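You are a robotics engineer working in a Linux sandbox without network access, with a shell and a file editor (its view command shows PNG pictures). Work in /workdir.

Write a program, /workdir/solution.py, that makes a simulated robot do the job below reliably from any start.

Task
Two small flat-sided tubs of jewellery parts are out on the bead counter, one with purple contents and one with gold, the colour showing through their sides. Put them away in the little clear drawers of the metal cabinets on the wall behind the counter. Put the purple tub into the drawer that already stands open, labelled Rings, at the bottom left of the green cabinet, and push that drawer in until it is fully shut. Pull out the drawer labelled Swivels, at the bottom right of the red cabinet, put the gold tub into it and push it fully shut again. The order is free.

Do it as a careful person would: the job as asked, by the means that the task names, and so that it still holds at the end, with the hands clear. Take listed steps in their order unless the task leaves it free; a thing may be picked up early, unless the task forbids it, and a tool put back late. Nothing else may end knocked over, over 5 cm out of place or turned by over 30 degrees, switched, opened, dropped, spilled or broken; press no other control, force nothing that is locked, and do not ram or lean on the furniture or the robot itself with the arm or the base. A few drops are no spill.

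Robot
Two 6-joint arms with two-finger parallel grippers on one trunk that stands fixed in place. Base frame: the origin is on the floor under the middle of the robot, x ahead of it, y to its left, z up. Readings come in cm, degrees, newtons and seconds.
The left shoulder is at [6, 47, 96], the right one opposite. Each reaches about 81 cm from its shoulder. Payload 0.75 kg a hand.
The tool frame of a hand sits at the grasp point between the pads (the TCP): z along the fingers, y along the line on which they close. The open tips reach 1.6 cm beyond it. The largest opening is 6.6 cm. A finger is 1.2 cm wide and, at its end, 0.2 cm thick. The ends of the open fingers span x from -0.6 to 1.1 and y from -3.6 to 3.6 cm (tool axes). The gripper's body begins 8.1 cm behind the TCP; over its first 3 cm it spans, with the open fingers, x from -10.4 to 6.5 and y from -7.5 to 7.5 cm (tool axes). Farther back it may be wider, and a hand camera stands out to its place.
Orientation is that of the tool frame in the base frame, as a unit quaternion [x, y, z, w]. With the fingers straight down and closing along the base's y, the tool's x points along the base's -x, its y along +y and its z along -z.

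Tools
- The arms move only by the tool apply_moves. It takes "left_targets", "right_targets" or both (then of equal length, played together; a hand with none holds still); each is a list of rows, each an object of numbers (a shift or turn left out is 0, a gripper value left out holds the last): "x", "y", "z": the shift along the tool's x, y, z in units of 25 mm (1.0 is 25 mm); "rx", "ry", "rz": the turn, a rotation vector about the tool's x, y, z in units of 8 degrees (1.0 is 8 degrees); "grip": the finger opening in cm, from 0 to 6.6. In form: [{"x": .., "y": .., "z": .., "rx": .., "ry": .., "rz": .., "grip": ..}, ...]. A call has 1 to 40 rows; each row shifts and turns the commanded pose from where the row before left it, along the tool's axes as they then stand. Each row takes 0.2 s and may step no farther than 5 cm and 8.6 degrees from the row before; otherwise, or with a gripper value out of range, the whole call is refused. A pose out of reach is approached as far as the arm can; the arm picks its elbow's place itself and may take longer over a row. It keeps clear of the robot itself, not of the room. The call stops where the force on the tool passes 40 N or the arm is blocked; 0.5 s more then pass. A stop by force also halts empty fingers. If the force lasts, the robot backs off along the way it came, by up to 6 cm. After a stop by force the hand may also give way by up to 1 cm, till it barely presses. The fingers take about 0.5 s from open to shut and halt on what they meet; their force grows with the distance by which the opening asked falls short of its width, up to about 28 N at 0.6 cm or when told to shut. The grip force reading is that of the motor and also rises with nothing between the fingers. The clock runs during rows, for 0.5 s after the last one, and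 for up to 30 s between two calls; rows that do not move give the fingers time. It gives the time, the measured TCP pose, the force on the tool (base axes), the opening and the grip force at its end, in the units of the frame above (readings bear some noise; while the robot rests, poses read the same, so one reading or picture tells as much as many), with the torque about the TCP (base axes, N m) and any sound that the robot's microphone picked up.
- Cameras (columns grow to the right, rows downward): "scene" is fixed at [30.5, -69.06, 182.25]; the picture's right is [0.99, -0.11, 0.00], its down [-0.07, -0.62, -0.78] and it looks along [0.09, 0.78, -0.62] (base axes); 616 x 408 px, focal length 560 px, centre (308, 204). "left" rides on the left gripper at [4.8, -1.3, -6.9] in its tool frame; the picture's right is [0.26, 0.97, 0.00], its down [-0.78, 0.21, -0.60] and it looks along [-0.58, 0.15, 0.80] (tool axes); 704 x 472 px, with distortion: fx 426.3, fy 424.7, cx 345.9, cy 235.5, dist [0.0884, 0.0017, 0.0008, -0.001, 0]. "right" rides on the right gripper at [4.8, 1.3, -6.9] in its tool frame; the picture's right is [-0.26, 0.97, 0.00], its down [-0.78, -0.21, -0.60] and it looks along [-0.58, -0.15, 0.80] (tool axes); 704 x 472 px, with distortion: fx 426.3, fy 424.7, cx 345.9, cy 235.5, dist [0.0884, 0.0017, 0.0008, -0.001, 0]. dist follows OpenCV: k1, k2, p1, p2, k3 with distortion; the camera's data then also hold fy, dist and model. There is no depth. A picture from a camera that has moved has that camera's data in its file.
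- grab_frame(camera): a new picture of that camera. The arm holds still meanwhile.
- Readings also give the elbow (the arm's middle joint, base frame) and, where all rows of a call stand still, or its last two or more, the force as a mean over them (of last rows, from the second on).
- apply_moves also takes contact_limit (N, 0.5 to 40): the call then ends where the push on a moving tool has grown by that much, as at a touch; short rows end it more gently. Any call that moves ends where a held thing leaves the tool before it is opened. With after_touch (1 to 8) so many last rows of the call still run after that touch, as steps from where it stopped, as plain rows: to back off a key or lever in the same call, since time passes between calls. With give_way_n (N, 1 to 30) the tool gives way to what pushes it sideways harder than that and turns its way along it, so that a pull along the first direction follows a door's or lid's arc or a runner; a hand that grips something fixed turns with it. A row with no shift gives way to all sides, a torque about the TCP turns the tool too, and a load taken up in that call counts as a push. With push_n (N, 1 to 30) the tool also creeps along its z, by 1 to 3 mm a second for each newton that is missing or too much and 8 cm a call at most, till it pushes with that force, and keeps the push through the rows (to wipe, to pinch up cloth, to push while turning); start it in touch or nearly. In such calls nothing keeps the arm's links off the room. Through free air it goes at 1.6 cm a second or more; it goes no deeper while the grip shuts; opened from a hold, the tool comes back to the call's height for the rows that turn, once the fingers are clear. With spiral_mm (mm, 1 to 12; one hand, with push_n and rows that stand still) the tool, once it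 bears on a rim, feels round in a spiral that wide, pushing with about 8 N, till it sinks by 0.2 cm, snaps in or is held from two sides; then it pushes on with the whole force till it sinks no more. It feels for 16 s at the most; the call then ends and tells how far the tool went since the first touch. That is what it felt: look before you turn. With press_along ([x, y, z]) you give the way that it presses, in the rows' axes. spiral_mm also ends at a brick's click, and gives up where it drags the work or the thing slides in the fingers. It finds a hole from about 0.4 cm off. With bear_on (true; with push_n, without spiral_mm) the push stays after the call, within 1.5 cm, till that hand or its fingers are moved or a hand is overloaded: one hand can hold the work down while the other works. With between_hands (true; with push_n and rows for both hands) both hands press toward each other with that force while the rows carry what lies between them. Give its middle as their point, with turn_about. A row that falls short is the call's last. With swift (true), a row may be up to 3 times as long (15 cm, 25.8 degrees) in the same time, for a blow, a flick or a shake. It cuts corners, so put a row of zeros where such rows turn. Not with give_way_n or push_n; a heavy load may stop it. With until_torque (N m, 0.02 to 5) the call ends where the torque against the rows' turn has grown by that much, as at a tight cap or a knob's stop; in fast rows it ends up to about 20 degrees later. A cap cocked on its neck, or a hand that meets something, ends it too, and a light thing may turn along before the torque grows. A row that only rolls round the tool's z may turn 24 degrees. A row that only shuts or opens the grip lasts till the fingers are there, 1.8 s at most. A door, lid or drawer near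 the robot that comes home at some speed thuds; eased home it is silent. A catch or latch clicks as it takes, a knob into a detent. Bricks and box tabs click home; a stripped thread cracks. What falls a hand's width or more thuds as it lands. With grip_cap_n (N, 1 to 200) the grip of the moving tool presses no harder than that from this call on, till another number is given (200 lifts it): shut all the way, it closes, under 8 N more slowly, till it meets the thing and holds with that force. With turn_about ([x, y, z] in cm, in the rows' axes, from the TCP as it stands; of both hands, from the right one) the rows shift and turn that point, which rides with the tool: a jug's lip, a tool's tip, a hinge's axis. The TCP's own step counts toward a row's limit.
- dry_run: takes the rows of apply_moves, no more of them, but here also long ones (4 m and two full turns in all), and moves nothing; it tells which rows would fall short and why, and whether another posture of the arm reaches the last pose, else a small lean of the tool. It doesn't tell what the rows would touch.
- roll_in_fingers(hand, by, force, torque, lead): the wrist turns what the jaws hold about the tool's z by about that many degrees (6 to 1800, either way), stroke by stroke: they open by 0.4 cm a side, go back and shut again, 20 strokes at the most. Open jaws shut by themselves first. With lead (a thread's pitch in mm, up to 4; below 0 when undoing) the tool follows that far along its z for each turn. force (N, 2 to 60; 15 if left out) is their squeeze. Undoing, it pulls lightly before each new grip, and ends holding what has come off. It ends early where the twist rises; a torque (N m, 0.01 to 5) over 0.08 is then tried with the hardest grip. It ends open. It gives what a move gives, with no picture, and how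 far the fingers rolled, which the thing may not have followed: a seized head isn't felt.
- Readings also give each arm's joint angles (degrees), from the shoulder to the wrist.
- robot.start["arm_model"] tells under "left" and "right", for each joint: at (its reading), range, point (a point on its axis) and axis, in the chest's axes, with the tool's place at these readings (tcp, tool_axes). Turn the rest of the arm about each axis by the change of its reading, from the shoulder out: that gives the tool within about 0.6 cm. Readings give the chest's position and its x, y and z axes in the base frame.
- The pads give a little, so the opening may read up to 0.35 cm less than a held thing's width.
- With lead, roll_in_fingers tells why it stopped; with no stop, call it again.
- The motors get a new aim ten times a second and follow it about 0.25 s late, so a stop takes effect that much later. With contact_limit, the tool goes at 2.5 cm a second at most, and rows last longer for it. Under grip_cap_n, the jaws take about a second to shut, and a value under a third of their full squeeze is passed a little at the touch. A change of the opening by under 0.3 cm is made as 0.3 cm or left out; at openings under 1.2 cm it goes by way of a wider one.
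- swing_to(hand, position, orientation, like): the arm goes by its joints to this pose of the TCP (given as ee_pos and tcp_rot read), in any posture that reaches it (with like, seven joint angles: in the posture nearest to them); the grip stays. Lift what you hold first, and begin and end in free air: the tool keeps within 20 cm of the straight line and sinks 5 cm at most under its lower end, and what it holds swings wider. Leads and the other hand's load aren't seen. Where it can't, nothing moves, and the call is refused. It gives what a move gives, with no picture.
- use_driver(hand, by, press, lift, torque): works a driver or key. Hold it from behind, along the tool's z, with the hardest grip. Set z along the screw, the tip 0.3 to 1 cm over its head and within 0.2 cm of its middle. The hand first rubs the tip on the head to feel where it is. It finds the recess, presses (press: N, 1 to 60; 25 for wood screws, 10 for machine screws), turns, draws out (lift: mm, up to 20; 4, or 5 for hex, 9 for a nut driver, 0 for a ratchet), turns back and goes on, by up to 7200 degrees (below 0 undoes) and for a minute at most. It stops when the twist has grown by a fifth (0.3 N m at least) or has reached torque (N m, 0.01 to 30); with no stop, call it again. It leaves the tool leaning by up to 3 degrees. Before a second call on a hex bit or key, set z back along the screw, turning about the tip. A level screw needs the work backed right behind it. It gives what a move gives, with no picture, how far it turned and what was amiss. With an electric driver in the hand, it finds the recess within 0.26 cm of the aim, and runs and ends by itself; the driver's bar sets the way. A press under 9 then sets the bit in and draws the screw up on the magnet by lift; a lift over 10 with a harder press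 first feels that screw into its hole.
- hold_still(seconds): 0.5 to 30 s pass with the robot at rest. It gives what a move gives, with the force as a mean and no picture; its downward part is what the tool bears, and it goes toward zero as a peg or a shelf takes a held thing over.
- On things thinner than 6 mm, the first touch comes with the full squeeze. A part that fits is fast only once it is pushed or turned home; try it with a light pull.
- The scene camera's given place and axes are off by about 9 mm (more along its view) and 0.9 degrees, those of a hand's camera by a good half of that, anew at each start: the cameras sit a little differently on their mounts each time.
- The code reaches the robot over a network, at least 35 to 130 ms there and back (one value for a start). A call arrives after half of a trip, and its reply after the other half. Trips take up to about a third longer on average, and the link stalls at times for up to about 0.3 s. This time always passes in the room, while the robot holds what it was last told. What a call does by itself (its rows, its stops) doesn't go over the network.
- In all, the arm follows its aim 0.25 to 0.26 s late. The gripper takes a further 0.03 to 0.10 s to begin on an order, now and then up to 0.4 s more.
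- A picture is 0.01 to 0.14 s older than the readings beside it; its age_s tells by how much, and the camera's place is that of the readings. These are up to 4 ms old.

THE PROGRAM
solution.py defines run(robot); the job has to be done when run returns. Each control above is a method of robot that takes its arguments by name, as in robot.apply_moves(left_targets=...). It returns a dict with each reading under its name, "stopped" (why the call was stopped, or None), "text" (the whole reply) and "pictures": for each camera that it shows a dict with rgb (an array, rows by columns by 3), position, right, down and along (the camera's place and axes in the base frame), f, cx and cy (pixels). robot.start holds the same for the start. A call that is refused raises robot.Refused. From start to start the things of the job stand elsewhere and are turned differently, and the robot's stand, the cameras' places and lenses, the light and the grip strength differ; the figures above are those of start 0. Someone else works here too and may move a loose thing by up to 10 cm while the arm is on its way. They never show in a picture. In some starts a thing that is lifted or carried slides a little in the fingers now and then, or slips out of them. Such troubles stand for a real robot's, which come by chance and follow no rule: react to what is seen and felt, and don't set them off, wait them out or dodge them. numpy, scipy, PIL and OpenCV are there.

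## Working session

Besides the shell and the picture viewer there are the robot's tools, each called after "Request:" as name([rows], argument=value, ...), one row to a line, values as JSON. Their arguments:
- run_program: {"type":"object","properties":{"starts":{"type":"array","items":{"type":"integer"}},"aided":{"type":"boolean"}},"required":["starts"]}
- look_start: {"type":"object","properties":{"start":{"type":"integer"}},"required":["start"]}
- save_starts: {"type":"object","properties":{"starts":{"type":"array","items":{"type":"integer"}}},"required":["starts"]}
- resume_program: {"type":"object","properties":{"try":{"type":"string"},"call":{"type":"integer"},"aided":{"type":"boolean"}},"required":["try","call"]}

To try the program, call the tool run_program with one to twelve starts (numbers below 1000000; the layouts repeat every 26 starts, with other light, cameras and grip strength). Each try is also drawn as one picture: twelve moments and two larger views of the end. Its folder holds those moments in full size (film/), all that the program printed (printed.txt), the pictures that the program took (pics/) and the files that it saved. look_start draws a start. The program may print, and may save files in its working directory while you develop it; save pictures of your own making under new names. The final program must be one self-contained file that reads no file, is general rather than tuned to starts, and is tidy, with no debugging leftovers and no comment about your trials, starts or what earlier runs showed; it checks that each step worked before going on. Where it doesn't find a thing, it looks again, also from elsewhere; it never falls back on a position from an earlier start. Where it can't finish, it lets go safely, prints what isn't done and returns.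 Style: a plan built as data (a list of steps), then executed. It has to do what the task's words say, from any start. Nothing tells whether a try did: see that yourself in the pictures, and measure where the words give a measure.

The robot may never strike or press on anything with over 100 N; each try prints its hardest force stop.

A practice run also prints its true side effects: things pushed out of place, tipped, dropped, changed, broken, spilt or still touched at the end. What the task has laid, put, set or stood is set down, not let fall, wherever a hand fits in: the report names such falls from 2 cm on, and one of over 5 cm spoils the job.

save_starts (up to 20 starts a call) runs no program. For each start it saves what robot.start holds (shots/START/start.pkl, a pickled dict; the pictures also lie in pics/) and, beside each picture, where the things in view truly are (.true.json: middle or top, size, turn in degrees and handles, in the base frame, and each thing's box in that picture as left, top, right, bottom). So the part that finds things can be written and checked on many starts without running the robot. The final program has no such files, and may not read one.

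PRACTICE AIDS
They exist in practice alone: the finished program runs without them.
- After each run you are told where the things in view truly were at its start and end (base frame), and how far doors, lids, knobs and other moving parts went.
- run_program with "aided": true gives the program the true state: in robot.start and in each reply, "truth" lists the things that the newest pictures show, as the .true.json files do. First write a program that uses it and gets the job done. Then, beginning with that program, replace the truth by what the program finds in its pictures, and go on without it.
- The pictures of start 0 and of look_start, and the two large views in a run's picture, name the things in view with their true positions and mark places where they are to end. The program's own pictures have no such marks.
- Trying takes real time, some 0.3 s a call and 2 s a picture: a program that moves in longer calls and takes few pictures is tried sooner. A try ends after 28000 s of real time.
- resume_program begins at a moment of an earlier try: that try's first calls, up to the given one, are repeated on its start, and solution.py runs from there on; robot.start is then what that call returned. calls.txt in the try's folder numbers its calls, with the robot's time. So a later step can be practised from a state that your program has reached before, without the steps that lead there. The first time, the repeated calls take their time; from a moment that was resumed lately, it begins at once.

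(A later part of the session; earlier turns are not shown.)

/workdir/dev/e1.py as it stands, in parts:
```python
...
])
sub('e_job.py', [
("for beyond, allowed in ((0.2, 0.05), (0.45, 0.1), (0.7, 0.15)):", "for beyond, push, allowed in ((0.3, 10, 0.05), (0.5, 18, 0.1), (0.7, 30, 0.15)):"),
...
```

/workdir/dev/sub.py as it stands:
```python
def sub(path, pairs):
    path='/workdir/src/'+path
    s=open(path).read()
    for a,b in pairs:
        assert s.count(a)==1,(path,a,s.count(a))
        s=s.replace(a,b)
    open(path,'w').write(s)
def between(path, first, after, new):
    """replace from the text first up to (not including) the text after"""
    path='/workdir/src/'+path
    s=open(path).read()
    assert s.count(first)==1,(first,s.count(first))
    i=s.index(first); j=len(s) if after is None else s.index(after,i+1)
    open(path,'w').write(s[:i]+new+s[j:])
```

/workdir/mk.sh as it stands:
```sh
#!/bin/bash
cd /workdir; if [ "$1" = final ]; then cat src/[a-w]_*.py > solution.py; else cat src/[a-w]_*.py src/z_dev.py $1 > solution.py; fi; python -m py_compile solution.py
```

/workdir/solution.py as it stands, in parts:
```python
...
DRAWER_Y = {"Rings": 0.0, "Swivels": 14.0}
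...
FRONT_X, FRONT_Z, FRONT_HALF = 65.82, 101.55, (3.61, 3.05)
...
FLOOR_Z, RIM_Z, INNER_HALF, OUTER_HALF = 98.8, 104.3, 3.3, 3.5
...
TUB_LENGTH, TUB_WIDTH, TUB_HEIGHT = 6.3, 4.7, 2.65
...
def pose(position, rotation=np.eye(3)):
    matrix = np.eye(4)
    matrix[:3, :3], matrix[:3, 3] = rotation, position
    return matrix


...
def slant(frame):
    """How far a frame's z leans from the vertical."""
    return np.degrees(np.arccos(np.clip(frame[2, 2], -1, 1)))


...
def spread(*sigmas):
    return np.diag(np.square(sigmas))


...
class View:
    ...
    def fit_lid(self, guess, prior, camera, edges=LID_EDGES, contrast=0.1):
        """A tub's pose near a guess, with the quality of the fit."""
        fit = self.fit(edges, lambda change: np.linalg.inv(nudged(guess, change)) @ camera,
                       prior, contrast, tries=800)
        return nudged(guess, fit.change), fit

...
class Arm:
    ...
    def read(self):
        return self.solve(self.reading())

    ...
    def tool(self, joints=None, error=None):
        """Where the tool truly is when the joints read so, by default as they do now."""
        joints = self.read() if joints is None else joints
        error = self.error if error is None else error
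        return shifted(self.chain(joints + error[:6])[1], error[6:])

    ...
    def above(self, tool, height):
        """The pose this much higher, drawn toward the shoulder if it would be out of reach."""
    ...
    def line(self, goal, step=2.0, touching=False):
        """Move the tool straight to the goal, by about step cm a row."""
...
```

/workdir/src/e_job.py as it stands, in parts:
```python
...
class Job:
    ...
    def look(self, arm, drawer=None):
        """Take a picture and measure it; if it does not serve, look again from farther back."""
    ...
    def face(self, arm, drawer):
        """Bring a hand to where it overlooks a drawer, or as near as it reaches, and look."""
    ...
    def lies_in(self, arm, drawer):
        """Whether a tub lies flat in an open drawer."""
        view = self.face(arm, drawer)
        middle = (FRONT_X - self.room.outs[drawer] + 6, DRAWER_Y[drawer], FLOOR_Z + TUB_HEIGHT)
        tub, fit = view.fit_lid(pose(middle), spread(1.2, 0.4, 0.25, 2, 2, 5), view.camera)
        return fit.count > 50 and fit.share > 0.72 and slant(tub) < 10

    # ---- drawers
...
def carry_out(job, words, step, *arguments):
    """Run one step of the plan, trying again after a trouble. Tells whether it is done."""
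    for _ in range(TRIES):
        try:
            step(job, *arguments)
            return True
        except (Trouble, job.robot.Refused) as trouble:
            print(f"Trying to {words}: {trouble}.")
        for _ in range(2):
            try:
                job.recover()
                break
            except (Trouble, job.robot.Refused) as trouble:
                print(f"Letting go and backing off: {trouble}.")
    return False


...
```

```bash
cd /workdir; cat src/d_room.py; cat src/z_dev.py
```

```text
# ---------------------------------------------------------------- the room, and ways through it

class Room:
    """What is known of the drawers and the counter."""

    CELL = 0.5
    PLACES = np.stack(np.meshgrid(np.arange(10, 66, CELL), np.arange(-45, 55, CELL), COUNTER_Z,
                                  indexing="ij"), axis=-1)[:, :, 0]
    LOW_THINGS_Z = COUNTER_Z + 7
    # Boxes (low corner, high corner, rounding of the upright edges) for the counter, the cabinets,
    # the kettle and the things at the counter's left end.
    BOXES = [((COUNTER_X - 10, -150, 0), (90, 150, COUNTER_Z), 0),
             ((63.9, -150, FRAME_Z), (90, 150, 170), 0),
             ((32.5, -48, 0), (49.5, -21.8, 110.5), 8.5),
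             ((24, 45, 0), (66, 150, 100), 0)]

    def __init__(self):
        self.outs = {"Rings": TRAVEL, "Swivels": 0.0}
        self.tubs = []
        self.bare = np.zeros(self.PLACES.shape[:2], bool)
        self.spare = np.zeros(self.bare.shape)

    def take_in(self, view, afresh=False):
        """Note the tubs and the bare wood that a picture shows, and give those tubs."""
        seen = view.tubs()
        kept = [] if afresh else self.tubs
        self.tubs = seen + [old for old in kept if all(apart(old, new) > 4 for new in seen)]
        beyond_edge = self.PLACES[..., 0] < COUNTER_X + 1.5
        self.bare = view.bare(self.PLACES, seen) | beyond_edge | (self.bare & (not afresh))
        cluttered = cv2.morphologyEx(np.uint8(~self.bare), cv2.MORPH_OPEN, np.ones((3, 3)))
        self.spare = self.CELL * cv2.distanceTransform(1 - cluttered, cv2.DIST_L2, 5)
        return seen

    def forget(self, tub):
        self.tubs = [other for other in self.tubs if apart(other, tub) > 3]

    def clearance(self, centres, radii):
        """The least gap between these balls and the furniture."""
        boxes = list(self.BOXES)
        for name, out in self.outs.items():
            low, high = drawer_box(name, out)
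            handle = (low[0] - 1.9, low[1] + 2, 99.5), (low[0], high[1] - 2, 101)
            boxes += [(low, high, 0), (*handle, 0)]
        low, high, rounding = (np.array(part, float)[:, None] for part in zip(*boxes))
        inset = rounding[..., None] * (X + Y)
        away = centres - np.clip(centres, low + inset, high - inset)
        aside = np.maximum(np.linalg.norm(away[..., :2], axis=2) - rounding, 0)
        return (np.hypot(aside, away[..., 2]) - radii).min()

    def clutter_gap(self, centres, radii):
        """The least gap between these balls and whatever low thing hides the wood."""
        cells = ((centres[:, :2] - self.PLACES[0, 0, :2]) / self.CELL).round().astype(int)
        i, j = np.clip(cells, 0, np.array(self.spare.shape) - 1).T
        over = np.maximum(centres[:, 2] - self.LOW_THINGS_Z, 0)
        return (np.hypot(self.spare[i, j], over) - radii).min()

    def tub_gap(self, centres, radii, but):
        """The least gap between these balls and the tubs, leaving out the one at that pose."""
        gaps = [np.inf]
        for tub in self.tubs:
            if apart(tub, but) > 3:
                local = placed(np.linalg.inv(tub), centres)
                nearest = np.clip(local, TUB_CORNERS[0], TUB_CORNERS[-1])
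                gaps.append((np.linalg.norm(local - nearest, axis=1) - radii).min())
        return min(gaps)

    def free_spots(self, tub, rest):
        """Poses on the counter where this tub could be set down in this rest."""
        for x, y in itertools.product((30, 35, 40), range(-12, 25, 4)):
            centre, radius = np.array([(x, y, COUNTER_Z)]), np.array([5.0])
            if min(self.clutter_gap(centre, radius), self.tub_gap(centre, radius, but=tub)) > 0:
                for heading in range(0, 180 if rest == "upright" else 360, 30):
                    yield resting(rest, x, y, heading)


def joint_path(*stops):
    return np.concatenate([np.linspace(start, end, int(np.abs(end - start).max() / 5) + 2)[1:]
                           for start, end in zip(stops, stops[1:])])


def travel(arm, goal, room, other):
    """Take an arm to these joint readings by the shortest way found that keeps clear."""
    start = arm.read()
    other_centres, other_radii = other.balls(other.read())

    def clearance(joints):
        centres, radii = arm.balls(joints)
        between = (np.linalg.norm(centres[:, None] - other_centres, axis=2)
                   - radii[:, None] - other_radii)
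        over_low_things = (centres[:, 2] - radii).min() - room.LOW_THINGS_Z + 1.5
        return min(room.clearance(centres, radii), between.min() - 2, over_low_things)

    def detour(share, spin, back, up):
        via = start + (goal - start) * np.r_[np.full(5, share), spin]
        return start, arm.joints_for(shifted(arm.tool(via), up * Z - back * X)), goal

    def length(stops):
        return np.linalg.norm(np.diff(stops, axis=0) * (2, 2, 2, 1, 1, 0.5), axis=1).sum()

    margin = min(3.0, clearance(start), clearance(goal)) - 0.5
    slack = min(0, arm.slack(start), arm.slack(goal)) - 0.1
    shapes = itertools.product((0.2, 0.5, 0.8), (0, 0.5, 1), (0, 6, 12), (0, 5, 10, 16))
    for stops in [(start, goal)] + sorted(itertools.starmap(detour, shapes), key=length):
        path = joint_path(*stops)
        if all(arm.slack(joints) > slack and clearance(joints) > margin for joints in path):
            return arm.follow(path)
    raise Trouble(f"the {arm.side} arm finds no clear way")


# ---------------------------------------------------------------- choosing poses

GRIP_POINT = np.array([0.45, 0, TIP_Z])
RELEASE = TUB_WIDTH + 0.5
FINGER_LINES = np.concatenate([
    np.linspace(*finger_corners(RELEASE, side, FINGER[:2]).reshape(2, 4, 3), 25).reshape(-1, 3)
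    for side in (-1, 1)])
Grasp = namedtuple("Grasp", "cost arm tool held style")
# A style of grasp: the fingers' tilt, and where they grip, from the near (-1) to the far end (1).
STOWING_STYLES = [(tilt, 1.0) for tilt in range(0, 31, 5)]
MOVING_STYLES = list(itertools.product((0, 10, 20, 30, 38, 46), (0.0, -0.7, 1.0)))
TURNING_STYLES = [(tilt, -0.8) for tilt in (32, 38, 44, 50)]


def hold(style, up=Z, heading=0):
    """The pose in the tool frame of a tub that is taken in this style with that axis of it up."""
    tilt, where = style
    across = Z if up[1] else Y
    along = np.cross(across, up)
    top = pose(TUB_MIDDLE + up * TUB_SIZE / 2, np.array([along, across, up]).T @ turn("z", heading))
    grip = where * (np.abs(along) @ TUB_SIZE / 2 - 1.0) * X - 1.0 * Z
    return np.linalg.inv(top @ with_point_at(pointing(0, tilt), GRIP_POINT, grip))


def slants(arm, y, tilts):
    """Orientations for work at a drawer, turned and leant to gain reach, and how skew each is."""
    way = np.sign(y - arm.shoulder[1] - arm.error[7])
    return [(pointing(way * heading, tilt, way * lean), heading + lean)
            for tilt, heading, lean in itertools.product(tilts, range(0, 19, 3), (0, 4, 8, 12))]


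def lowest_in_drawer(turned, held, drawer, out):
    """The tool pose that holds a tub as low in the drawer as it goes, and the cost of that.

    The cost is how far the tub's middle still sinks, more if its low end is off the floor.
    """
    corners = placed(turned @ held, TUB_CORNERS)
    fingers = placed(turned, FINGER_LINES)
    inside = FRONT_X - out + 0.2
    sunk = np.vstack([corners, fingers[fingers[:, 2] < fingers[:, 2].min() + 0.3]])
    shift = np.array([inside + 0.8 - corners[:, 0].min(),
                      -(sunk[:, 1].min() + sunk[:, 1].max()) / 2, FLOOR_Z - corners[:, 2].min()])
    fingers += shift
    over_wall = fingers[np.abs(fingers[:, 1]) > INNER_HALF + 0.15, 2].min() - RIM_Z + 0.4
    over_front = fingers[fingers[:, 0] < inside, 2].min(initial=np.inf) - FRONT_Z - FRONT_HALF[1]
    gap = max(0.0, -over_wall, -over_front)
    tub_slant = slant(turned @ held)
    if np.ptp(corners[:, 1]) > 2 * INNER_HALF - 0.8 or tub_slant > 52:
        return None, np.inf
    sink = gap + np.ptp(corners[:, 2]) / 2 - TUB_HEIGHT / 2
    tight = 0.3 * (np.ptp(corners[:, 1]) - TUB_WIDTH)
    steep = 0.03 * max(0, tub_slant - 44)
    return shifted(turned, shift + gap * Z + DRAWER_Y[drawer] * Y), sink + gap + tight + steep


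def over_drawer(arm, tool, height):
    """A placing pose raised by this much, and tilted further if it would be out of reach."""
    for extra in np.linspace(0, 3 * height, 10):
        higher = nudged(tool, (-0.06 * extra, 0, height, 0, -extra, 0))
        if arm.strain(higher) < max(0.2, arm.strain(tool) + 0.05):
            break
    return higher


def best_placing(arm, held, drawer, out):
    """The best tool pose for letting go of this tub in the drawer, and its cost."""
    options = [lowest_in_drawer(turned, held, drawer, out)
               for turned, _ in slants(arm, DRAWER_Y[drawer], range(47, 78, 3))]
    options = [(tool, cost + 1.5 * arm.strain(tool))
               for tool, cost in options if cost < 7 and arm.reaches(tool)]
    return min(options, key=lambda option: option[1], default=(None, np.inf))


def runway(arm, drawer, point, z, xs, skew_cost):
    """Gives pose(x), with this point of the tool at (x, z) before a drawer, in reach at all xs."""
    options = []
    for turned, skew in slants(arm, DRAWER_Y[drawer], range(50, 69, 3)):
        ends = [with_point_at(turned, point, (x, DRAWER_Y[drawer], z)) for x in xs]
        if arm.reaches(*ends):
            cost = max(map(arm.strain, ends)) + skew_cost * skew + 0.004 * abs(slant(turned) - 121)
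            options.append((cost, turned))
    if not options:
        raise Trouble(f"the {drawer} drawer is out of reach")
    turned = min(options, key=lambda option: option[0])[1]
    return lambda x: with_point_at(turned, point, (x, DRAWER_Y[drawer], z))


def effort(arm, tool, room, tub):
    """The cost of this pose of the hand round a tub; it grows near limits and other things."""
    if tool[2, 2] > -0.45:
        return np.inf
    if not arm.reaches(tool, shifted(tool, 4 * Z), arm.above(tool, 12), slack=1.5):
        return np.inf
    joints = arm.joints_for(tool)
    centres, radii = arm.balls(joints)
    clearance = room.clearance(centres[2:], radii[2:])
    if clearance < 0:
        return np.inf
    return (4.0 * max(0, 0.8 - clearance) + 0.4 * max(0, 1.0 - room.clutter_gap(centres, radii))
            + 2.0 * max(0, 0.2 - room.tub_gap(centres, radii, but=tub))
            + 0.02 * max(0, 12 - arm.slack(joints)) + max(0, 3 - arm.slack(joints))
            + 0.4 * arm.strain(tool) + 0.001 * np.abs(joints - arm.read()).max())


def grasps(arms, tub, room, styles):
    """The ways in which the arms can take a tub, the easiest first."""
    found = []
    for arm, heading, style in itertools.product(arms, (0, 180), styles):
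        held = hold(style, upmost(tub), heading)
        tool = tub @ np.linalg.inv(held)
        found.append(Grasp(effort(arm, tool, room, tub), arm, tool, held, style))
    return sorted((grasp for grasp in found if grasp.cost < np.inf), key=lambda grasp: grasp.cost)


def best_move(firsts, tub, room, rest, onward, limit=np.inf):
    """The grasp and the spot with which a tub is best set down in this rest, or None.

    onward(spot) is the cost of going on from there; all told, it has to stay under the limit.
    """
    best, spots = None, [(onward(spot), spot) for spot in room.free_spots(tub, rest)]
    for further, spot in sorted(spots, key=lambda pair: pair[0]):
        for first, heading in itertools.product(firsts, (0, 180)):
            if further + first.cost < limit:
                down = spot @ pose(np.zeros(3), turn("z", heading))
                tool = down @ np.linalg.inv(first.held)
                cost = further + first.cost + effort(first.arm, tool, room, tub)
                if cost < limit:
                    best, limit = (first, down), cost
    return best


# ======== development harness
import pickle, time, functools, traceback
np.set_printoptions(precision=2, suppress=True, linewidth=200)
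LOG, OUT, DEPTH, ROBOT = [], open("dev.txt", "w"), [0], [None]
def heading_of(frame): return np.degrees(np.arctan2(frame[1, 0], frame[0, 0]))
def say(*a): print(" " * DEPTH[0], *a, file=OUT, flush=True)
def brief(T): return f"{T[:3,3]} h{heading_of(T):.0f} s{slant(T):.0f}"
def wrap(cls, name, after=None, enter=False):
    f = getattr(cls, name)
    @functools.wraps(f)
    def g(self, *a, **k):
        if enter: say(">", name, *[x.side if isinstance(x, Arm) else x for x in a if isinstance(x, (str, Arm))]); DEPTH[0] += 1
        before = self.tool() if isinstance(self, Arm) else None
        try: r = f(self, *a, **k)
        except Trouble as e:
            if enter: say("! ", e)
            raise
        finally:
            if enter: DEPTH[0] -= 1
        if after: after(self, r, before, *a, **k)
        return r
    setattr(cls, name, g); return g
def a_view(s, v, b):
    v.index = len(LOG); LOG.append(dict(pic=v.picture, tool=s.tool(), mount=s.mount, op=s.opening(), held=s.held, side=s.side, outs=None, tub=None))
def a_locate(s, r, b, v, outs, drawer=None, unsure=0):
    LOG[v.index].update(tool=s.tool(), outs=dict(outs, **({drawer: r} if drawer and r is not None else {})))
    say(f"#{v.index} t{s.reply['t']:.0f} locate {drawer} {r if r is None else round(r,2)} n{FIT[0].count} {FIT[0].share:.2f} corr {offset(b, s.tool())}")
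def a_held(s, r, b, v, guess):
    LOG[v.index].update(held=r if r is not None else guess)
    say(f"#{v.index} held n{FIT[0].count} {FIT[0].share:.2f} change {FIT[0].change} op {s.opening()}")
def a_lid(s, r, b, guess, prior, camera, *a, **k):
    if not IN[0] and camera is s.camera:
        if hasattr(s, "index"): LOG[s.index].update(tub=r[0])
        say(f"#{getattr(s,'index','')} lid n{r[1].count} {r[1].share:.2f} change {r[1].change} at {brief(r[0])}")
IN = [0]; FIT = [None]
wrap(View, "fit", lambda s, r, b, *a, **k: FIT.__setitem__(0, r))
_tubs = View.tubs
def tubs(s):
    IN[0] = 1; r = _tubs(s); IN[0] = 0
    if not hasattr(s, "index"): s.index = len(LOG); LOG.append(dict(pic=s.picture, tool=s.camera, mount=np.eye(4), op=None, held=None, side="scene", outs=None, tub=None))
    say(f"#{s.index} {LOG[s.index]['side']} tubs", *[f"{brief(t)} {rest_of(t)} {s.colour(t)}" for t in r]); return r
View.tubs = tubs
wrap(View, "fit_tipped", lambda s, r, b, *a: IN[0] or say(f"#{getattr(s,'index','')} tipped {r[1]:.2f} at {brief(r[0])} change {offset(a[0], r[0])}"))
wrap(Arm, "view", a_view); wrap(Arm, "locate", a_locate); wrap(Arm, "held_tub", a_held); wrap(View, "fit_lid", a_lid)
wrap(Arm, "settle", lambda s, r, b, goal, **k: say(f"settle miss {offset(s.tool(), goal)}") if np.abs(offset(s.tool(), goal)[:3]).max() > .25 else None)
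wrap(Arm, "line", lambda s, r, b, goal, step=0, touching=False: touching and say(f"touch miss {offset(s.tool(), goal)} F {s.reply[s.side+'_wrist_force']} tip {placed(s.tool(), np.array([0,0,TIP_Z]))}" + (f" tub {brief(s.tool() @ s.held)} low {placed(s.tool() @ s.held, TUB_CORNERS)[:,2].min():.2f}" if s.held is not None else "")))
wrap(Arm, "grip", lambda s, r, b, o, **k: o < 6 and say(f"grip {o} -> {s.opening()} {s.reply[s.side+'_grip_force']}N moved {offset(b, s.tool())[:3]}", *[l for l in s.reply['text'].splitlines() if 'sound' in l or 'heard' in l]))
wrap(Job, "choose", lambda s, r, b, *a: say(f"choose {r[0].arm.side} style {r[0].style} h{heading_of(r[0].tool):.0f} cost {r[0].cost:.2f}", "" if r[1] is None else "STAGE " + rest_of(r[1]) + brief(r[1])))
for n in ("find", "take", "set_down", "recover", "lies_in"): wrap(Job, n, enter=True)
W = {n: wrap(Job, n, enter=True) for n in {f.__name__ for w, f, *a in PLAN}}
PLAN = [(w, W[f.__name__], *a) for w, f, *a in PLAN]
wrap(View, "drawer_out", lambda s, r, b, d: say(f"   scan {r}") if r is None else None)
_run = run
class Spy:
    def __init__(s, r):
        s.r = r; s.start = r.start; s.Refused = r.Refused; s.yr = None; s.last = {}
        for c in ("left", "right"):
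            if c not in s.start["pictures"]: s.start["pictures"].update(r.grab_frame(camera=c)["pictures"])
    def grab_frame(s, **k):
        g = s.r.grab_frame(**k)
        for t in g.get("truth", []):
            if t["name"] == "rings drawer": s.yr = t["centre"][1]
        for t in g.get("truth", []):
            if s.yr is not None and t["name"].split()[0] in ("rings", "swivels") and "compart" not in t["name"]:
                o = f"{t['now']}" if "now" in t else f"{np.array(t['centre']) - s.yr * Y} yaw {t['yaw']} tilt {t.get('tilt')}"
                if s.last.get(t["name"]) != o: say("   TRUE", t["name"], o)
                s.last[t["name"]] = o
        return g
    def apply_moves(s, **k):
        r = s.r.apply_moves(**k)
        if r["stopped"]: say("STOP", r["stopped"][:150], r["left_wrist_force"], r["right_wrist_force"])
        for l in r["text"].splitlines():
            if not l.startswith(("t:", "left", "right", "chest", "stopped", "stops so far")): say("TEXT", l[:200])
        return r
def run(robot):
    try: _run(Spy(robot))
    finally:
        for e in LOG:
            e["pic"] = dict(e["pic"], rgb=cv2.imencode(".png", np.asarray(e["pic"]["rgb"]))[1])
        pickle.dump(LOG, open("log.pkl", "wb"))
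```

```bash
cd /workdir; cat src/b_vis.py
```

```text
# ---------------------------------------------------------------- edge models

# An edge sample: a colour cue falls off across it toward "out" (TINT may also rise). It shows when
# just one of its two faces is turned to the eye. Samples that "slide" move with the drawer that is
# being measured.
BLUE, RED, REDNESS, GREENNESS, TINT = range(5)
EDGE = np.dtype([("point", float, 3), ("along", float, 3), ("out", float, 3),
                 ("faces", float, (2, 3)), ("cue", int), ("slides", float)])


def edge(middle, half, out, cue, step, faces=None):
    """Samples along the line from middle - half to middle + half."""
    count = max(1, int(2 * np.linalg.norm(half) / step))
    samples = np.zeros(count, EDGE)
    samples["point"] = middle + np.outer((np.arange(count) + 0.5) / count * 1.7 - 0.85, half)
    samples["along"], samples["out"], samples["cue"] = unit(half), unit(out), cue
    samples["faces"] = (X, -X) if faces is None else faces
    return samples


def rectangle(middle, a, b, cue, step, sign=1):
    sides = ((a, b), (b, a), (-a, b), (-b, a))
    return np.concatenate([edge(middle + out, half, sign * out, cue, step) for out, half in sides])


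def outline(middle, half, cue, step):
    """The twelve edges of an upright box."""
    parts = []
    for k, si, sj in itertools.product(range(3), (-1, 1), (-1, 1)):
        along, a, b = np.roll(np.diag(half), -k, axis=0) * np.array([[1], [si], [sj]])
        parts.append(edge(middle + a + b, along, unit(a) + unit(b), cue, step, (a, b)))
    return np.concatenate(parts)


def drawer_face(y, rise, step):
    label = rectangle(np.array([FRONT_X, y, LABEL_Z + rise]),
                      LABEL_HALF[0] * Y, LABEL_HALF[1] * Z, RED, 0.5)
    handle = outline(np.array([HANDLE_X, y, HANDLE_Z + rise]), HANDLE_HALF, BLUE, step)
    return np.concatenate([label, handle])


def drawer_gap(y, rise, cue):
    return rectangle(np.array([FRONT_X, y, FRONT_Z + rise]),
                     FRONT_HALF[0] * Y, FRONT_HALF[1] * Z, cue, 0.7, sign=-1)


def fixed_edges():
    """The two cabinets, without the two drawers of the job."""
    parts = []
    for y, way, cue in ((DRAWER_Y["Rings"], -1, GREENNESS), (DRAWER_Y["Swivels"], 1, REDNESS)):
        half = 2.5 * COLUMN_PITCH + FRAME_SIDE
        foot = np.array([FRAME_X, y + 2.5 * way * COLUMN_PITCH, FRAME_Z])
        parts.append(edge(foot, half * Y, -Z, cue, 0.5))
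        for side in (-Y, Y):
            parts.append(edge(foot + half * side + 20 * Z, 20 * Z, side, cue, 0.7, (-X, side)))
        for column, row in list(itertools.product(range(6), range(6)))[1:]:
            place = y + column * way * COLUMN_PITCH, row * ROW_PITCH
            parts += [drawer_face(*place, 0.4), drawer_gap(*place, cue)]
    return np.concatenate(parts)


FIXED_EDGES = fixed_edges()
LID_EDGES = rectangle(np.zeros(3), TUB_LENGTH / 2 * X, TUB_WIDTH / 2 * Y, BLUE, 0.25)
HELD_EDGES = np.concatenate([LID_EDGES] + [
    edge(FILLING_MIDDLE + (end - Z) * FILLING_HALF, Y * FILLING_HALF, end - Z,
         TINT, 0.25, (end, -Z))
    for end in (X, -X)])


def filling_top(up):
    """The middle and the two half sides of the filling's face that is up."""
    a, b = (half for half in np.diag(FILLING_HALF) if not half @ up)
    return FILLING_MIDDLE + up * FILLING_HALF, a, b


def tipped_edges(up):
    """The sides of what shows of a tipped tub from above: its filling and the rim of its lid."""
    middle, a, b = filling_top(up)
    sides = [edge(middle + out, half, out, TINT, 0.15)
             for out, half in ((a, b), (b, a), (-a, b), (-b, a)) if out[2] <= 0]
    if not up[2]:
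        rim, half = up * TUB_SIZE / 2, np.cross(up, Z) * TUB_SIZE / 2
        sides += [edge(rim, half, Z, BLUE, 0.2), edge(rim - LID_THICKNESS * Z, half, -Z, BLUE, 0.3)]
    return sides


def drawer_edges(name, out):
    """One of the two drawers of the job, drawn out this far."""
    y = DRAWER_Y[name]
    parts = [drawer_face(y, 0, 0.25)]
    if out < 1:
        parts.append(drawer_gap(y, 0, REDNESS if name == "Swivels" else GREENNESS))
    else:
        half = (out / 2 - 0.3, OUTER_HALF, (RIM_Z - FLOOR_Z) / 2 + 0.1)
        body = outline(np.array([FRONT_X + out / 2, y, RIM_Z - half[2]]), half, BLUE, 0.5)
        parts.append(body[body["along"][:, 0] != 0])
        front = np.array([FRONT_X + 0.08, y, FRONT_Z])
        parts.append(outline(front, (0.08, *FRONT_HALF), BLUE, 0.5))
    samples = np.concatenate(parts)
    samples["point"] -= out * X
    return samples


def drawer_box(name, out, margin=0.0):
    middle = np.array([FRONT_X - out / 2, DRAWER_Y[name], FRONT_Z])
    half = np.array([out / 2, *FRONT_HALF]) + margin
    return middle - half, middle + half


def behind(eye, points, low, high):
    """Which points a box hides from the eye."""
    ray = points - eye + 1e-9
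    near, far = np.sort([(low - eye) / ray, (high - eye) / ray], axis=0)
    enter, leave = near.max(axis=1), far.min(axis=1)
    return (enter < leave) & (enter < 1) & (leave > 0)


def cabinet_edges(eye, outs, measured=None):
    """What the eye sees of both cabinets while the drawers of the job are out this far."""
    parts = {name: drawer_edges(name, out) for name, out in outs.items()}
    if measured:
        parts[measured]["slides"] = 1
    parts["fixed"] = FIXED_EDGES
    for (name, out), other in itertools.product(outs.items(), parts):
        if out > 1 and other != name:
            parts[other] = parts[other][~behind(eye, parts[other]["point"], *drawer_box(name, out))]
    return np.concatenate(list(parts.values()))


def finger_edges(opening):
    """The silhouettes of both fingers near their tips, as their own camera sees them."""
    _, x0, x1, _, thickness = FINGER[0]
    parts = []
    for side in (-1, 1):
        mirror = np.array([1, side, 1])
        for start, run, out, step in (((x1, thickness), (0.58, 1.18, -2.8), (1, 1, 1), 0.22),
                                      ((x0, 0), (-1.48, 0.4, -4.2), (-1, -1, 0), 0.32),
                                      ((x0 + 0.1, 0), (x1 - x0 - 0.2, 0, 0), (0, -1, 1), 0.09)):
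            half = np.array(run) / 2
            middle = np.array([start[0], start[1] + opening / 2, TIP_Z]) + half
            parts.append(edge(middle * mirror, half * mirror, -mirror * out, RED, step))
    return np.concatenate(parts)


# ---------------------------------------------------------------- pictures

Fit = namedtuple("Fit", "change covariance count share")
CELL = 0.25
GRID = np.mgrid[-1:1:15j, -1:1:15j].reshape(2, -1).T


def counter_places(z):
    """A grid of points at this height over the counter; x grows with the column, y with the row."""
    xs, ys = np.meshgrid(np.arange(COUNTER_X - 5, FRAME_X + 2, CELL), np.arange(-30, 44, CELL))
    return np.stack([xs, ys, np.full_like(xs, z)], axis=-1)


def camera_pose(picture):
    axes = np.array([picture["right"], picture["down"], picture["along"]], float).T
    return pose(picture["position"], Rotation.from_matrix(axes).as_matrix())


class View:
    """One picture, and the fitting of edge models to it."""

    def __init__(self, picture):
        self.picture = picture
        self.rgb = cv2.GaussianBlur(np.asarray(picture["rgb"], np.float32), (0, 0), 0.8)
        self.size = np.array(self.rgb.shape[1::-1])
        self.free = np.ones(self.rgb.shape[:2], np.uint8)
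        red, green, blue = cv2.split(self.rgb)
        ruddy = 2 * (red - 2 * green + blue) / (red + green + blue + 40)
        self.cues = [np.log(blue + 15), 1.5 * np.log(red + 15), np.maximum(ruddy, 0),
                     np.maximum(-ruddy, 0), 2 * np.log(blue + 15) - 1.5 * np.log(green + 15)]
        self.camera = camera_pose(picture)
        self.maps = {}

    def pixels(self, points, camera):
        """Where points appear; camera may be a stack of poses."""
        local = (points - camera[..., None, :3, 3]) @ camera[..., :3, :3]
        depth = np.maximum(local[..., 2], 1e-3)
        x, y = np.clip(local[..., 0] / depth, -3, 3), np.clip(local[..., 1] / depth, -3, 3)
        lens, r2 = self.picture, x * x + y * y
        k1, k2, p1, p2, _ = lens.get("dist", np.zeros(5))
        gain = 1 + r2 * (k1 + r2 * k2)
        u = x * gain + 2 * p1 * x * y + p2 * (r2 + 2 * x * x)
        v = y * gain + 2 * p2 * x * y + p1 * (r2 + 2 * y * y)
        fx, fy = lens["f"], lens.get("fy", lens["f"])
        return np.stack([lens["cx"] + fx * u, lens["cy"] + fy * v], axis=-1)

    def hide(self, corners, camera):
        """Leave out the part of the picture that a convex body covers."""
        pairs = np.array(list(itertools.combinations(corners, 2)))
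        points = np.linspace(pairs[:, 0], pairs[:, 1], 12).reshape(-1, 3)
        hull = cv2.convexHull(self.pixels(points, camera).astype(np.int32))
        cv2.fillPoly(self.free, [hull], 0)
        cv2.polylines(self.free, [hull], True, 0, 9)
        self.maps.clear()

    def sees(self, pixels):
        u, v = np.moveaxis(np.clip(pixels, 0, self.size - 1).astype(int), -1, 0)
        return ((pixels > 3) & (pixels < self.size - 4)).all(axis=-1) & (self.free[v, u] > 0)

    @staticmethod
    def sample(image, pixels):
        return cv2.remap(image, pixels.astype(np.float32), None, cv2.INTER_LINEAR,
                         borderMode=cv2.BORDER_REPLICATE)

    def project(self, edges, camera_of, change):
        points = edges["point"]
        if change.shape[-1] > 6:
            points = points - (change[..., 6, None] * edges["slides"])[..., None] * X
        return self.pixels(points, camera_of(change))

    def normals(self, edges, camera):
        at = self.pixels(edges["point"], camera)
        along, out = (self.pixels(edges["point"] + 0.01 * edges[key], camera) - at
                      for key in ("along", "out"))
        normal = along[:, ::-1] * (-1, 1) / (np.linalg.norm(along, axis=1, keepdims=True) + 1e-12)
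        return normal * np.where((normal * out).sum(axis=1, keepdims=True) < 0, -1, 1)

    def edge_map(self, kind, blur, contrast):
        """Half-size picture of how well each place passes for an edge of this cue and sector."""
        if (kind, blur, contrast) in self.maps:
            return self.maps[kind, blur, contrast]
        small, angle = cv2.pyrDown(self.cues[kind // 20]), kind % 20 * np.pi / 10
        du, dv = (cv2.Sobel(small, cv2.CV_32F, *order, scale=-0.125) for order in ((1, 0), (0, 1)))
        cos, sin = float(np.cos(angle)), float(np.sin(angle))
        fall = np.abs(du * cos + dv * sin) if kind // 20 == TINT else du * cos + dv * sin
        slope = np.maximum(fall - 1.5 * np.abs(dv * cos - du * sin), 0)
        free = self.free[::2, ::2]
        strength = cv2.dilate(free * slope / (slope + contrast), np.ones((3, 3)))
        near, far = (cv2.GaussianBlur(strength, (0, 0), sigma) for sigma in (blur, 2 * blur + 3))
        self.maps[kind, blur, contrast] = np.pad(((near - 0.7 * far) * free)[1:-1, 1:-1], 1)
        return self.maps[kind, blur, contrast]

    def search(self, edges, camera_of, prior, contrast, tries, keep=4):
        """The most promising changes, from random draws that narrow round the best ones."""
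        random = np.random.default_rng(0)
        root = np.linalg.cholesky(prior).T
        draws = 1.3 * random.standard_normal((tries, len(prior)))
        draws[0] = 0
        edges = edges[self.sees(self.project(edges, camera_of, draws[:40] @ root)).any(axis=0)]
        edges = random.permutation(edges)[:350]
        normal = self.normals(edges, camera_of(np.zeros(len(prior))))
        sector = np.round(np.arctan2(normal[:, 1], normal[:, 0]) / np.pi * 10).astype(int) % 20
        kinds, kind = np.unique(20 * edges["cue"] + sector, return_inverse=True)
        if len(edges) < 10:
            return [draws[0]]

        def scores(draws, maps):
            at = np.clip(self.project(edges, camera_of, draws @ root), 0, self.size - 1) // 2
            at = at.astype(int)
            return maps[kind, at[..., 1], at[..., 0]].sum(axis=1)

        for blur, steps in ((3.0, (0.4, 0.25, 0.15)), (1.2, (0.15, 0.1, 0.05))):
            maps = np.array([self.edge_map(k, blur, contrast) for k in kinds])
            draws = draws[np.argsort(-scores(draws, maps))[:24]]
            for step in steps:
                brood = draws[:, None] + step * random.standard_normal((len(draws), 40, len(prior)))
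                brood[:, 0] = draws
                score = scores(brood.reshape(-1, len(prior)), maps).reshape(len(draws), -1)
                draws = brood[np.arange(len(draws)), score.argmax(axis=1)]
        return draws[np.argsort(-score.max(axis=1))[:keep]] @ root

    def match(self, edges, pixels, normal, reach, contrast):
        """The nearest fitting edge across each sample, and a weight for it."""
        steps = np.arange(-reach - 1, reach + 1.01, 0.5)
        line = pixels[:, None] + steps[:, None] * normal[:, None]
        profile = np.choose(edges["cue"][:, None], [self.sample(cue, line) for cue in self.cues])
        fall, steps = profile[:, :-2] - profile[:, 2:], steps[2:-2]
        fall = np.where(edges["cue"][:, None] == TINT, np.abs(fall), fall)
        before, here, after = fall[:, :-2], fall[:, 1:-1], fall[:, 2:]
        peak = np.where((here >= before) & (here > after), np.maximum(here, 0), 0)
        best = (peak / (peak + contrast) * np.exp(-0.5 * (steps / reach) ** 2)).argmax(axis=1)
        chosen = np.arange(len(best)), best
        before, here, after, peak = before[chosen], here[chosen], after[chosen], peak[chosen]
        fine = np.clip(0.25 * (before - after) / (before - 2 * here + after - 1e-9), -0.5, 0.5)
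        found = pixels + (steps[best] + fine)[:, None] * normal
        return found, np.clip(1.25 * peak / contrast - 0.25, 0, 1) * self.sees(found)

    def refine(self, edges, camera_of, prior, change, contrast, reaches=(8, 5, 3, 2)):
        """Robust least squares on the distances between the samples and the picture's edges."""
        stiffness = np.linalg.inv(prior)
        probes = np.vstack([np.zeros(len(change)), 1e-3 * np.eye(len(change))])
        for reach in reaches:
            pixels = self.project(edges, camera_of, change)
            shown = self.sees(pixels)
            if shown.sum() < 10:
                return Fit(change, prior, 0, 0.0)
            normal = self.normals(edges[shown], camera_of(change))
            found, weight = self.match(edges[shown], pixels[shown], normal, reach, contrast)
            for _ in range(4):
                probed = self.project(edges[shown], camera_of, change + probes)
                gaps = ((probed - found) * normal).sum(axis=-1)
                gap, slope = gaps[0], 1e3 * (gaps[1:] - gaps[0])
                trust = weight / (1 + (2 * gap / reach) ** 2) ** 2 / reach ** 2
                hessian = (slope * trust) @ slope.T + stiffness
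                gradient = slope @ (trust * gap) + stiffness @ change
                change = change - np.linalg.solve(hessian, gradient)
        good = (np.abs(gap) < 1.3) & (weight > 0.2)
        return Fit(change, np.linalg.inv(hessian), int(good.sum()), good.mean())

    def fit(self, edges, camera_of, prior, contrast=0.06, tries=1500):
        """The change that lays a model on the picture; camera_of gives poses in its frame."""
        eye = camera_of(np.zeros(len(prior)))[:3, 3]
        facing = np.einsum("nij,nj->ni", edges["faces"], eye - edges["point"]) > 0
        edges = edges[facing[:, 0] != facing[:, 1]]
        starts = self.search(edges, camera_of, prior, contrast, tries)
        fits = [self.refine(edges, camera_of, prior, start, contrast) for start in starts]
        return max(fits, key=lambda fit: fit.count * fit.share)

    def fit_lid(self, guess, prior, camera, edges=LID_EDGES, contrast=0.1):
        """A tub's pose near a guess, with the quality of the fit."""
        fit = self.fit(edges, lambda change: np.linalg.inv(nudged(guess, change)) @ camera,
                       prior, contrast, tries=800)
        return nudged(guess, fit.change), fit

    def support(self, side, camera):
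        """The share of a side's samples that lie on one straight, sharp edge."""
        pixels = self.pixels(side["point"], camera)
        shown = self.sees(pixels)
        if shown.mean() < 0.4:
            return 0.3
        normal = self.normals(side, camera)
        found, weight = self.match(side, pixels, normal, 3, 0.15)
        gap = ((found - pixels) * normal).sum(axis=1)[shown]
        return (weight[shown] * (np.abs(gap - np.median(gap)) < 0.8)).mean()

    def fit_tipped(self, guess, prior):
        """A tipped tub's pose near a guess, and how well the picture bears it out, from 0 to 1."""
        sides, pivot = tipped_edges(upmost(guess)), pose(top_of(guess))

        def tub_at(change):
            return nudged(pivot, change) @ np.linalg.inv(pivot) @ guess

        def camera_of(change):
            return np.linalg.inv(tub_at(change)) @ self.camera

        fit = self.fit(np.concatenate(sides), camera_of, prior, contrast=0.1, tries=400)
        tub = tub_at(fit.change)
        support = [self.support(side, np.linalg.inv(tub) @ self.camera) + 0.02 for side in sides]
        return level(tub), np.exp(np.log(support).mean()) if self.colour(tub) else 0.0

    def room_camera(self, outs, aim):
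        """The camera's pose in the room frame, wherever along the wall it is, or None.

        The drawer columns all look alike, so it is the open drawer that tells which is which.
        aim is how far the camera's given axes may be off.
        """
        def fit(edges, camera, prior, tries):
            found = self.fit(edges, lambda change: nudged(camera, change), prior, tries=tries)
            return found, nudged(camera, found.change)

        def cabinets(camera, along):
            prior = spread(1.5, along, 0.7, aim, aim, aim)
            found, camera = fit(cabinet_edges(camera[:3, 3], outs), camera, prior, 1500)
            return found.count * found.share, camera

        def columns(camera):
            for k in range(-3, 4):
                score, other = cabinets(shifted(camera, k * COLUMN_PITCH * Y), 1)
                prior = spread(0.2, 0.2, 0.2, 0.05, 0.05, 0.05)
                found, _ = fit(drawer_edges("Rings", outs["Rings"]), other, prior, 50)
                if found.share > 0.48 and found.count > 50 and score > 150:
                    yield score * found.share, other

        def best(results):
            return max(results, key=lambda result: result[0], default=(0, None))[1]

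        rough = best(cabinets(shifted(self.camera, y * Y), 6) for y in range(-48, 49, 16))
        camera = best(columns(rough))
        return None if camera is None else best(cabinets(guess, 1) for guess in (
            shifted(camera, rise * Z) for rise in (-1, 0, 1)))

    def drawer_out(self, drawer):
        """How far a drawer is out, by its label and handle alone; None if they are not seen."""
        found = []
        for guess in np.linspace(0, TRAVEL, 13):
            edges = drawer_face(DRAWER_Y[drawer], 0, 0.25)
            edges["point"] -= guess * X
            edges["slides"] = 1
            fit = self.fit(edges, lambda change: nudged(self.camera, change),
                           spread(0.05, 0.1, 0.1, 0.1, 0.1, 0.1, 0.35), tries=100)
            if fit.count >= 24 and fit.share > 0.7:
                found.append((fit.count * fit.share, guess + fit.change[6]))
        return max(found)[1] if found else None

    def tub_near(self, guess):
        """The pose of a tub that rests on the counter close to a guess, or None."""
        prior = spread(0.8, 0.8, 0.4, 1, 1, 5)
        if rest_of(guess) == "upright":
            tub, fit = self.fit_lid(guess, prior, self.camera)
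            fits = fit.count >= 45 and fit.share > 0.75
        else:
            tub, score = self.fit_tipped(guess, prior)
            fits = score > 0.45
        return level(tub) if fits and distance(tub, guess) < 2.5 else None

    def is_pale(self, tub):
        """Whether the lid's area is nearly colourless, as a frosted lid is."""
        inside = np.concatenate([scale * LID_EDGES["point"] for scale in (0.3, 0.6, 0.85)])
        pixels = self.pixels(placed(tub, inside), self.camera)
        if self.sees(pixels).sum() < 30:
            return False
        colours = self.sample(self.rgb, pixels[None, self.sees(pixels)])[0]
        low, high = colours.min(axis=1), colours.max(axis=1)
        return ((high < 1.6 * low) & (low > 0.55 * np.median(low))).mean() > 0.85

    def filling(self, points):
        """The colour of the filling that shows at these points, or None if it is no filling."""
        pixels = self.pixels(points, self.camera)
        if self.sees(pixels).mean() < 0.4:
            return None
        red, green, blue = np.log(self.sample(self.rgb, pixels[None, self.sees(pixels)])[0].T + 15)
        if np.median(blue - green) > 0.15 and np.median(red - green) > 0.02:
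            return "purple"
        speckled = np.std(red - green) + np.std(blue - green) > 0.15
        return "gold" if speckled and -1.1 < np.median(blue - green) < 0 else None

    def colour(self, tub):
        """What shows through a tub's sides: "purple", "gold", or None if that cannot be told."""
        if rest_of(tub) != "upright":
            middle, a, b = filling_top(upmost(tub))
            return self.filling(placed(tub, middle + 0.8 * GRID @ (a, b)))
        camera = np.linalg.inv(tub) @ self.camera
        top = self.pixels(LID_EDGES["point"], camera)
        foot = self.pixels(LID_EDGES["point"] - 0.15 * LID_EDGES["out"] - TUB_HEIGHT * Z, camera)
        band = ((foot - top) * self.normals(LID_EDGES, camera)).sum(axis=1)
        pixels = 0.4 * top + 0.6 * foot
        pixels = pixels[(band > max(4, 0.6 * band.max())) & self.sees(pixels)]
        if len(pixels) < 8:
            return None
        red, green, blue = self.sample(self.rgb, pixels[None])[0].T
        violet = np.median((red - 3 * green + 2 * blue) / (red + green + blue + 15))
        return "purple" if violet > -0.02 else "gold" if violet < -0.09 else None

    def bare(self, places, tubs):
        """Which places on the counter show bare wood, or are covered by no more than a tub."""
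        pixels = self.pixels(places, self.camera)
        red, green, blue = cv2.split(self.sample(self.rgb, pixels) + 5)
        wood = (green > 0.58 * red) & (green < 0.95 * red) & (blue > 0.22 * red) & (blue < green)
        covered = np.zeros(self.free.shape, np.uint8)
        for tub in tubs:
            corners = self.pixels(placed(tub, 1.15 * TUB_CORNERS), self.camera)
            cv2.fillPoly(covered, [cv2.convexHull(corners.astype(np.int32))], 1)
        return (wood & (red > 45) | (self.sample(covered, pixels) > 0)) & self.sees(pixels)

    def tubs(self):
        """The poses of the tubs on the counter. Tipped ones can be made out only from close by."""
        upright = self.upright_tubs()
        close = self.camera[2, 3] < COUNTER_Z + 50
        return upright + (self.tipped_tubs(upright) if close else [])

    def tipped_tubs(self, upright):
        """The poses of tipped tubs, sought where the tint is busy and no upright tub stands."""
        places = counter_places(COUNTER_Z + 4.5)
        pixels = self.pixels(places, self.camera)
        dy, dx = np.gradient(self.sample(self.cues[TINT], pixels))
        slope = self.sees(pixels) * np.hypot(dx, dy)
        busy = cv2.GaussianBlur(np.float32(slope / (slope + 0.15)), (0, 0), 1.3 / CELL)
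        found = []
        for _ in range(10):
            at = np.unravel_index(busy.argmax(), busy.shape)
            if busy[at] < 0.38 or len(upright + found) == 2:
                break
            near = np.linalg.norm(places - places[at], axis=-1)
            busy[near < 5] = 0
            filled = [place for place in places[at] + np.array([0 * X, X, Y, -X, -Y])
                      if self.filling(place + 0.7 * GRID @ (X, Y))]
            if filled and all(apart(tub, pose(places[at])) > 4 for tub in upright + found):
                squareness = (slope * np.exp(4j * np.arctan2(dy, dx)))[near < 4].sum()
                found += self.tipped_at(np.mean(filled, axis=0), np.angle(squareness, deg=True) / 4)
        return found

    def tipped_at(self, place, grain):
        """A list of the tipped tub, if any, that is seen toward this place, along this grain."""
        eye, prior, results = self.camera[:3, 3], spread(0.7, 0.7, 0.3, 1, 1, 8), []
        for rest, quarters in itertools.product(list(RESTS)[1:], range(4)):
            guess = resting(rest, 0, 0, grain + 90 * quarters)
            top = eye + (place - eye) * (top_of(guess)[2] - eye[2]) / (place[2] - eye[2])
            results.append(self.fit_tipped(shifted(guess, top - top_of(guess)), prior))
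        # A small face may also fit within a larger one, so the flatter rests are favoured.
        tub, score = max(results, key=lambda result: result[1] - 0.04 * top_of(result[0])[2])
        return [tub] if score > 0.55 else []

    def upright_tubs(self):
        """The poses of the tubs that stand on the counter."""
        places = counter_places(COUNTER_Z + TUB_HEIGHT)
        pixels = self.pixels(places, self.camera)
        shown = self.sees(pixels).astype(np.float32)
        red, _, blue = cv2.split(self.sample(self.rgb, pixels))
        radius = CELL * np.hypot(*np.mgrid[-20:21, -20:21])
        disc, ring = np.float32(radius < 2.2), np.float32((radius > 3.9) & (radius < 5))

        def mean(image, area):
            return cv2.filter2D(image * shown, -1, area) / (cv2.filter2D(shown, -1, area) + 1e-3)

        pale = np.log(blue + 15) - np.maximum(np.log((red + 15) / (blue + 15)), 0)
        stands_out = mean(pale, disc) - mean(pale, ring)
        stands_out *= (mean(blue, disc) > 0.7 * mean(red, disc)) & (places[..., 0] > COUNTER_X)
        stands_out *= cv2.filter2D(shown, -1, disc) > 0.6 * disc.sum()
        found = []
        for _ in range(6):
            at = np.unravel_index(stands_out.argmax(), stands_out.shape)
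            if stands_out[at] < 0.25:
                break
            stands_out[np.linalg.norm(places - places[at], axis=-1) < 4] = 0
            guesses = [pose(places[at], turn("z", heading)) for heading in (0, 60, 120)]
            prior = spread(0.5, 0.5, 0.6, 1, 1, 15)
            tub, fit = max((self.fit_lid(guess, prior, self.camera) for guess in guesses),
                           key=lambda result: result[1].count)
            new = all(distance(tub, other) > 4 for other in found)
            if new and fit.share > 0.75 and fit.count > 0.5 * len(LID_EDGES) and self.is_pale(tub):
                found.append(level(tub))
        return found
```

```bash
cd /workdir; rm -rf src_v4; cp -r src src_v4; cd dev; python - <<'E'
from sub import *
sub('../src/e_job.py' if __import__('os').path.exists('../src/e_job.py') and 'src' not in open('sub.py').read() else 'e_job.py',[
('''        """Whether a tub lies flat in an open drawer."""
        view = self.face(arm, drawer)
        middle = (FRONT_X - self.room.outs[drawer] + 6, DRAWER_Y[drawer], FLOOR_Z + TUB_HEIGHT)
        tub, fit = view.fit_lid(pose(middle), spread(1.2, 0.4, 0.25, 2, 2, 5), view.camera)
        return fit.count > 50 and fit.share > 0.72 and slant(tub) < 10
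''','''        """Whether a tub lies flat in an open drawer, as seen from either of two places."""
        def shows(view):
            middle = (FRONT_X - self.room.outs[drawer] + 6, DRAWER_Y[drawer], FLOOR_Z + TUB_HEIGHT)
            tub, fit = view.fit_lid(pose(middle), spread(1.2, 0.4, 0.25, 2, 2, 5), view.camera)
            return fit.count > 50 and fit.share > 0.72 and slant(tub) < 10

        if shows(self.face(arm, drawer)):
            return True
        arm.line(arm.above(arm.tool(), 3))
        return shows(self.look(arm, drawer))
'''),
('''        except (Trouble, job.robot.Refused) as trouble:
            print(f"Trying''','''        except Exception as trouble:
            print(f"Trying'''),
('''            except (Trouble, job.robot.Refused) as trouble:
                print(f"Letting''','''            except Exception as trouble:
                print(f"Letting'''),
])
E
cd ..; diff -r src src_v4; ./mk.sh final; awk 'length>100' solution.py | wc -l; python -m pyflakes solution.py 2>&1 | head
```

```text
diff -r src/e_job.py src_v4/e_job.py
311,320c311,315
<         """Whether a tub lies flat in an open drawer, as seen from either of two places."""
<         def shows(view):
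<             middle = (FRONT_X - self.room.outs[drawer] + 6, DRAWER_Y[drawer], FLOOR_Z + TUB_HEIGHT)
<             tub, fit = view.fit_lid(pose(middle), spread(1.2, 0.4, 0.25, 2, 2, 5), view.camera)
<             return fit.count > 50 and fit.share > 0.72 and slant(tub) < 10
< 
<         if shows(self.face(arm, drawer)):
<             return True
<         arm.line(arm.above(arm.tool(), 3))
<         return shows(self.look(arm, drawer))
---
>         """Whether a tub lies flat in an open drawer."""
>         view = self.face(arm, drawer)
>         middle = (FRONT_X - self.room.outs[drawer] + 6, DRAWER_Y[drawer], FLOOR_Z + TUB_HEIGHT)
>         tub, fit = view.fit_lid(pose(middle), spread(1.2, 0.4, 0.25, 2, 2, 5), view.camera)
>         return fit.count > 50 and fit.share > 0.72 and slant(tub) < 10
409c404
<         except Exception as trouble:
---
>         except (Trouble, job.robot.Refused) as trouble:
415c410
<             except Exception as trouble:
---
>             except (Trouble, job.robot.Refused) as trouble:
0
python3.13: No module named pyflakes
```

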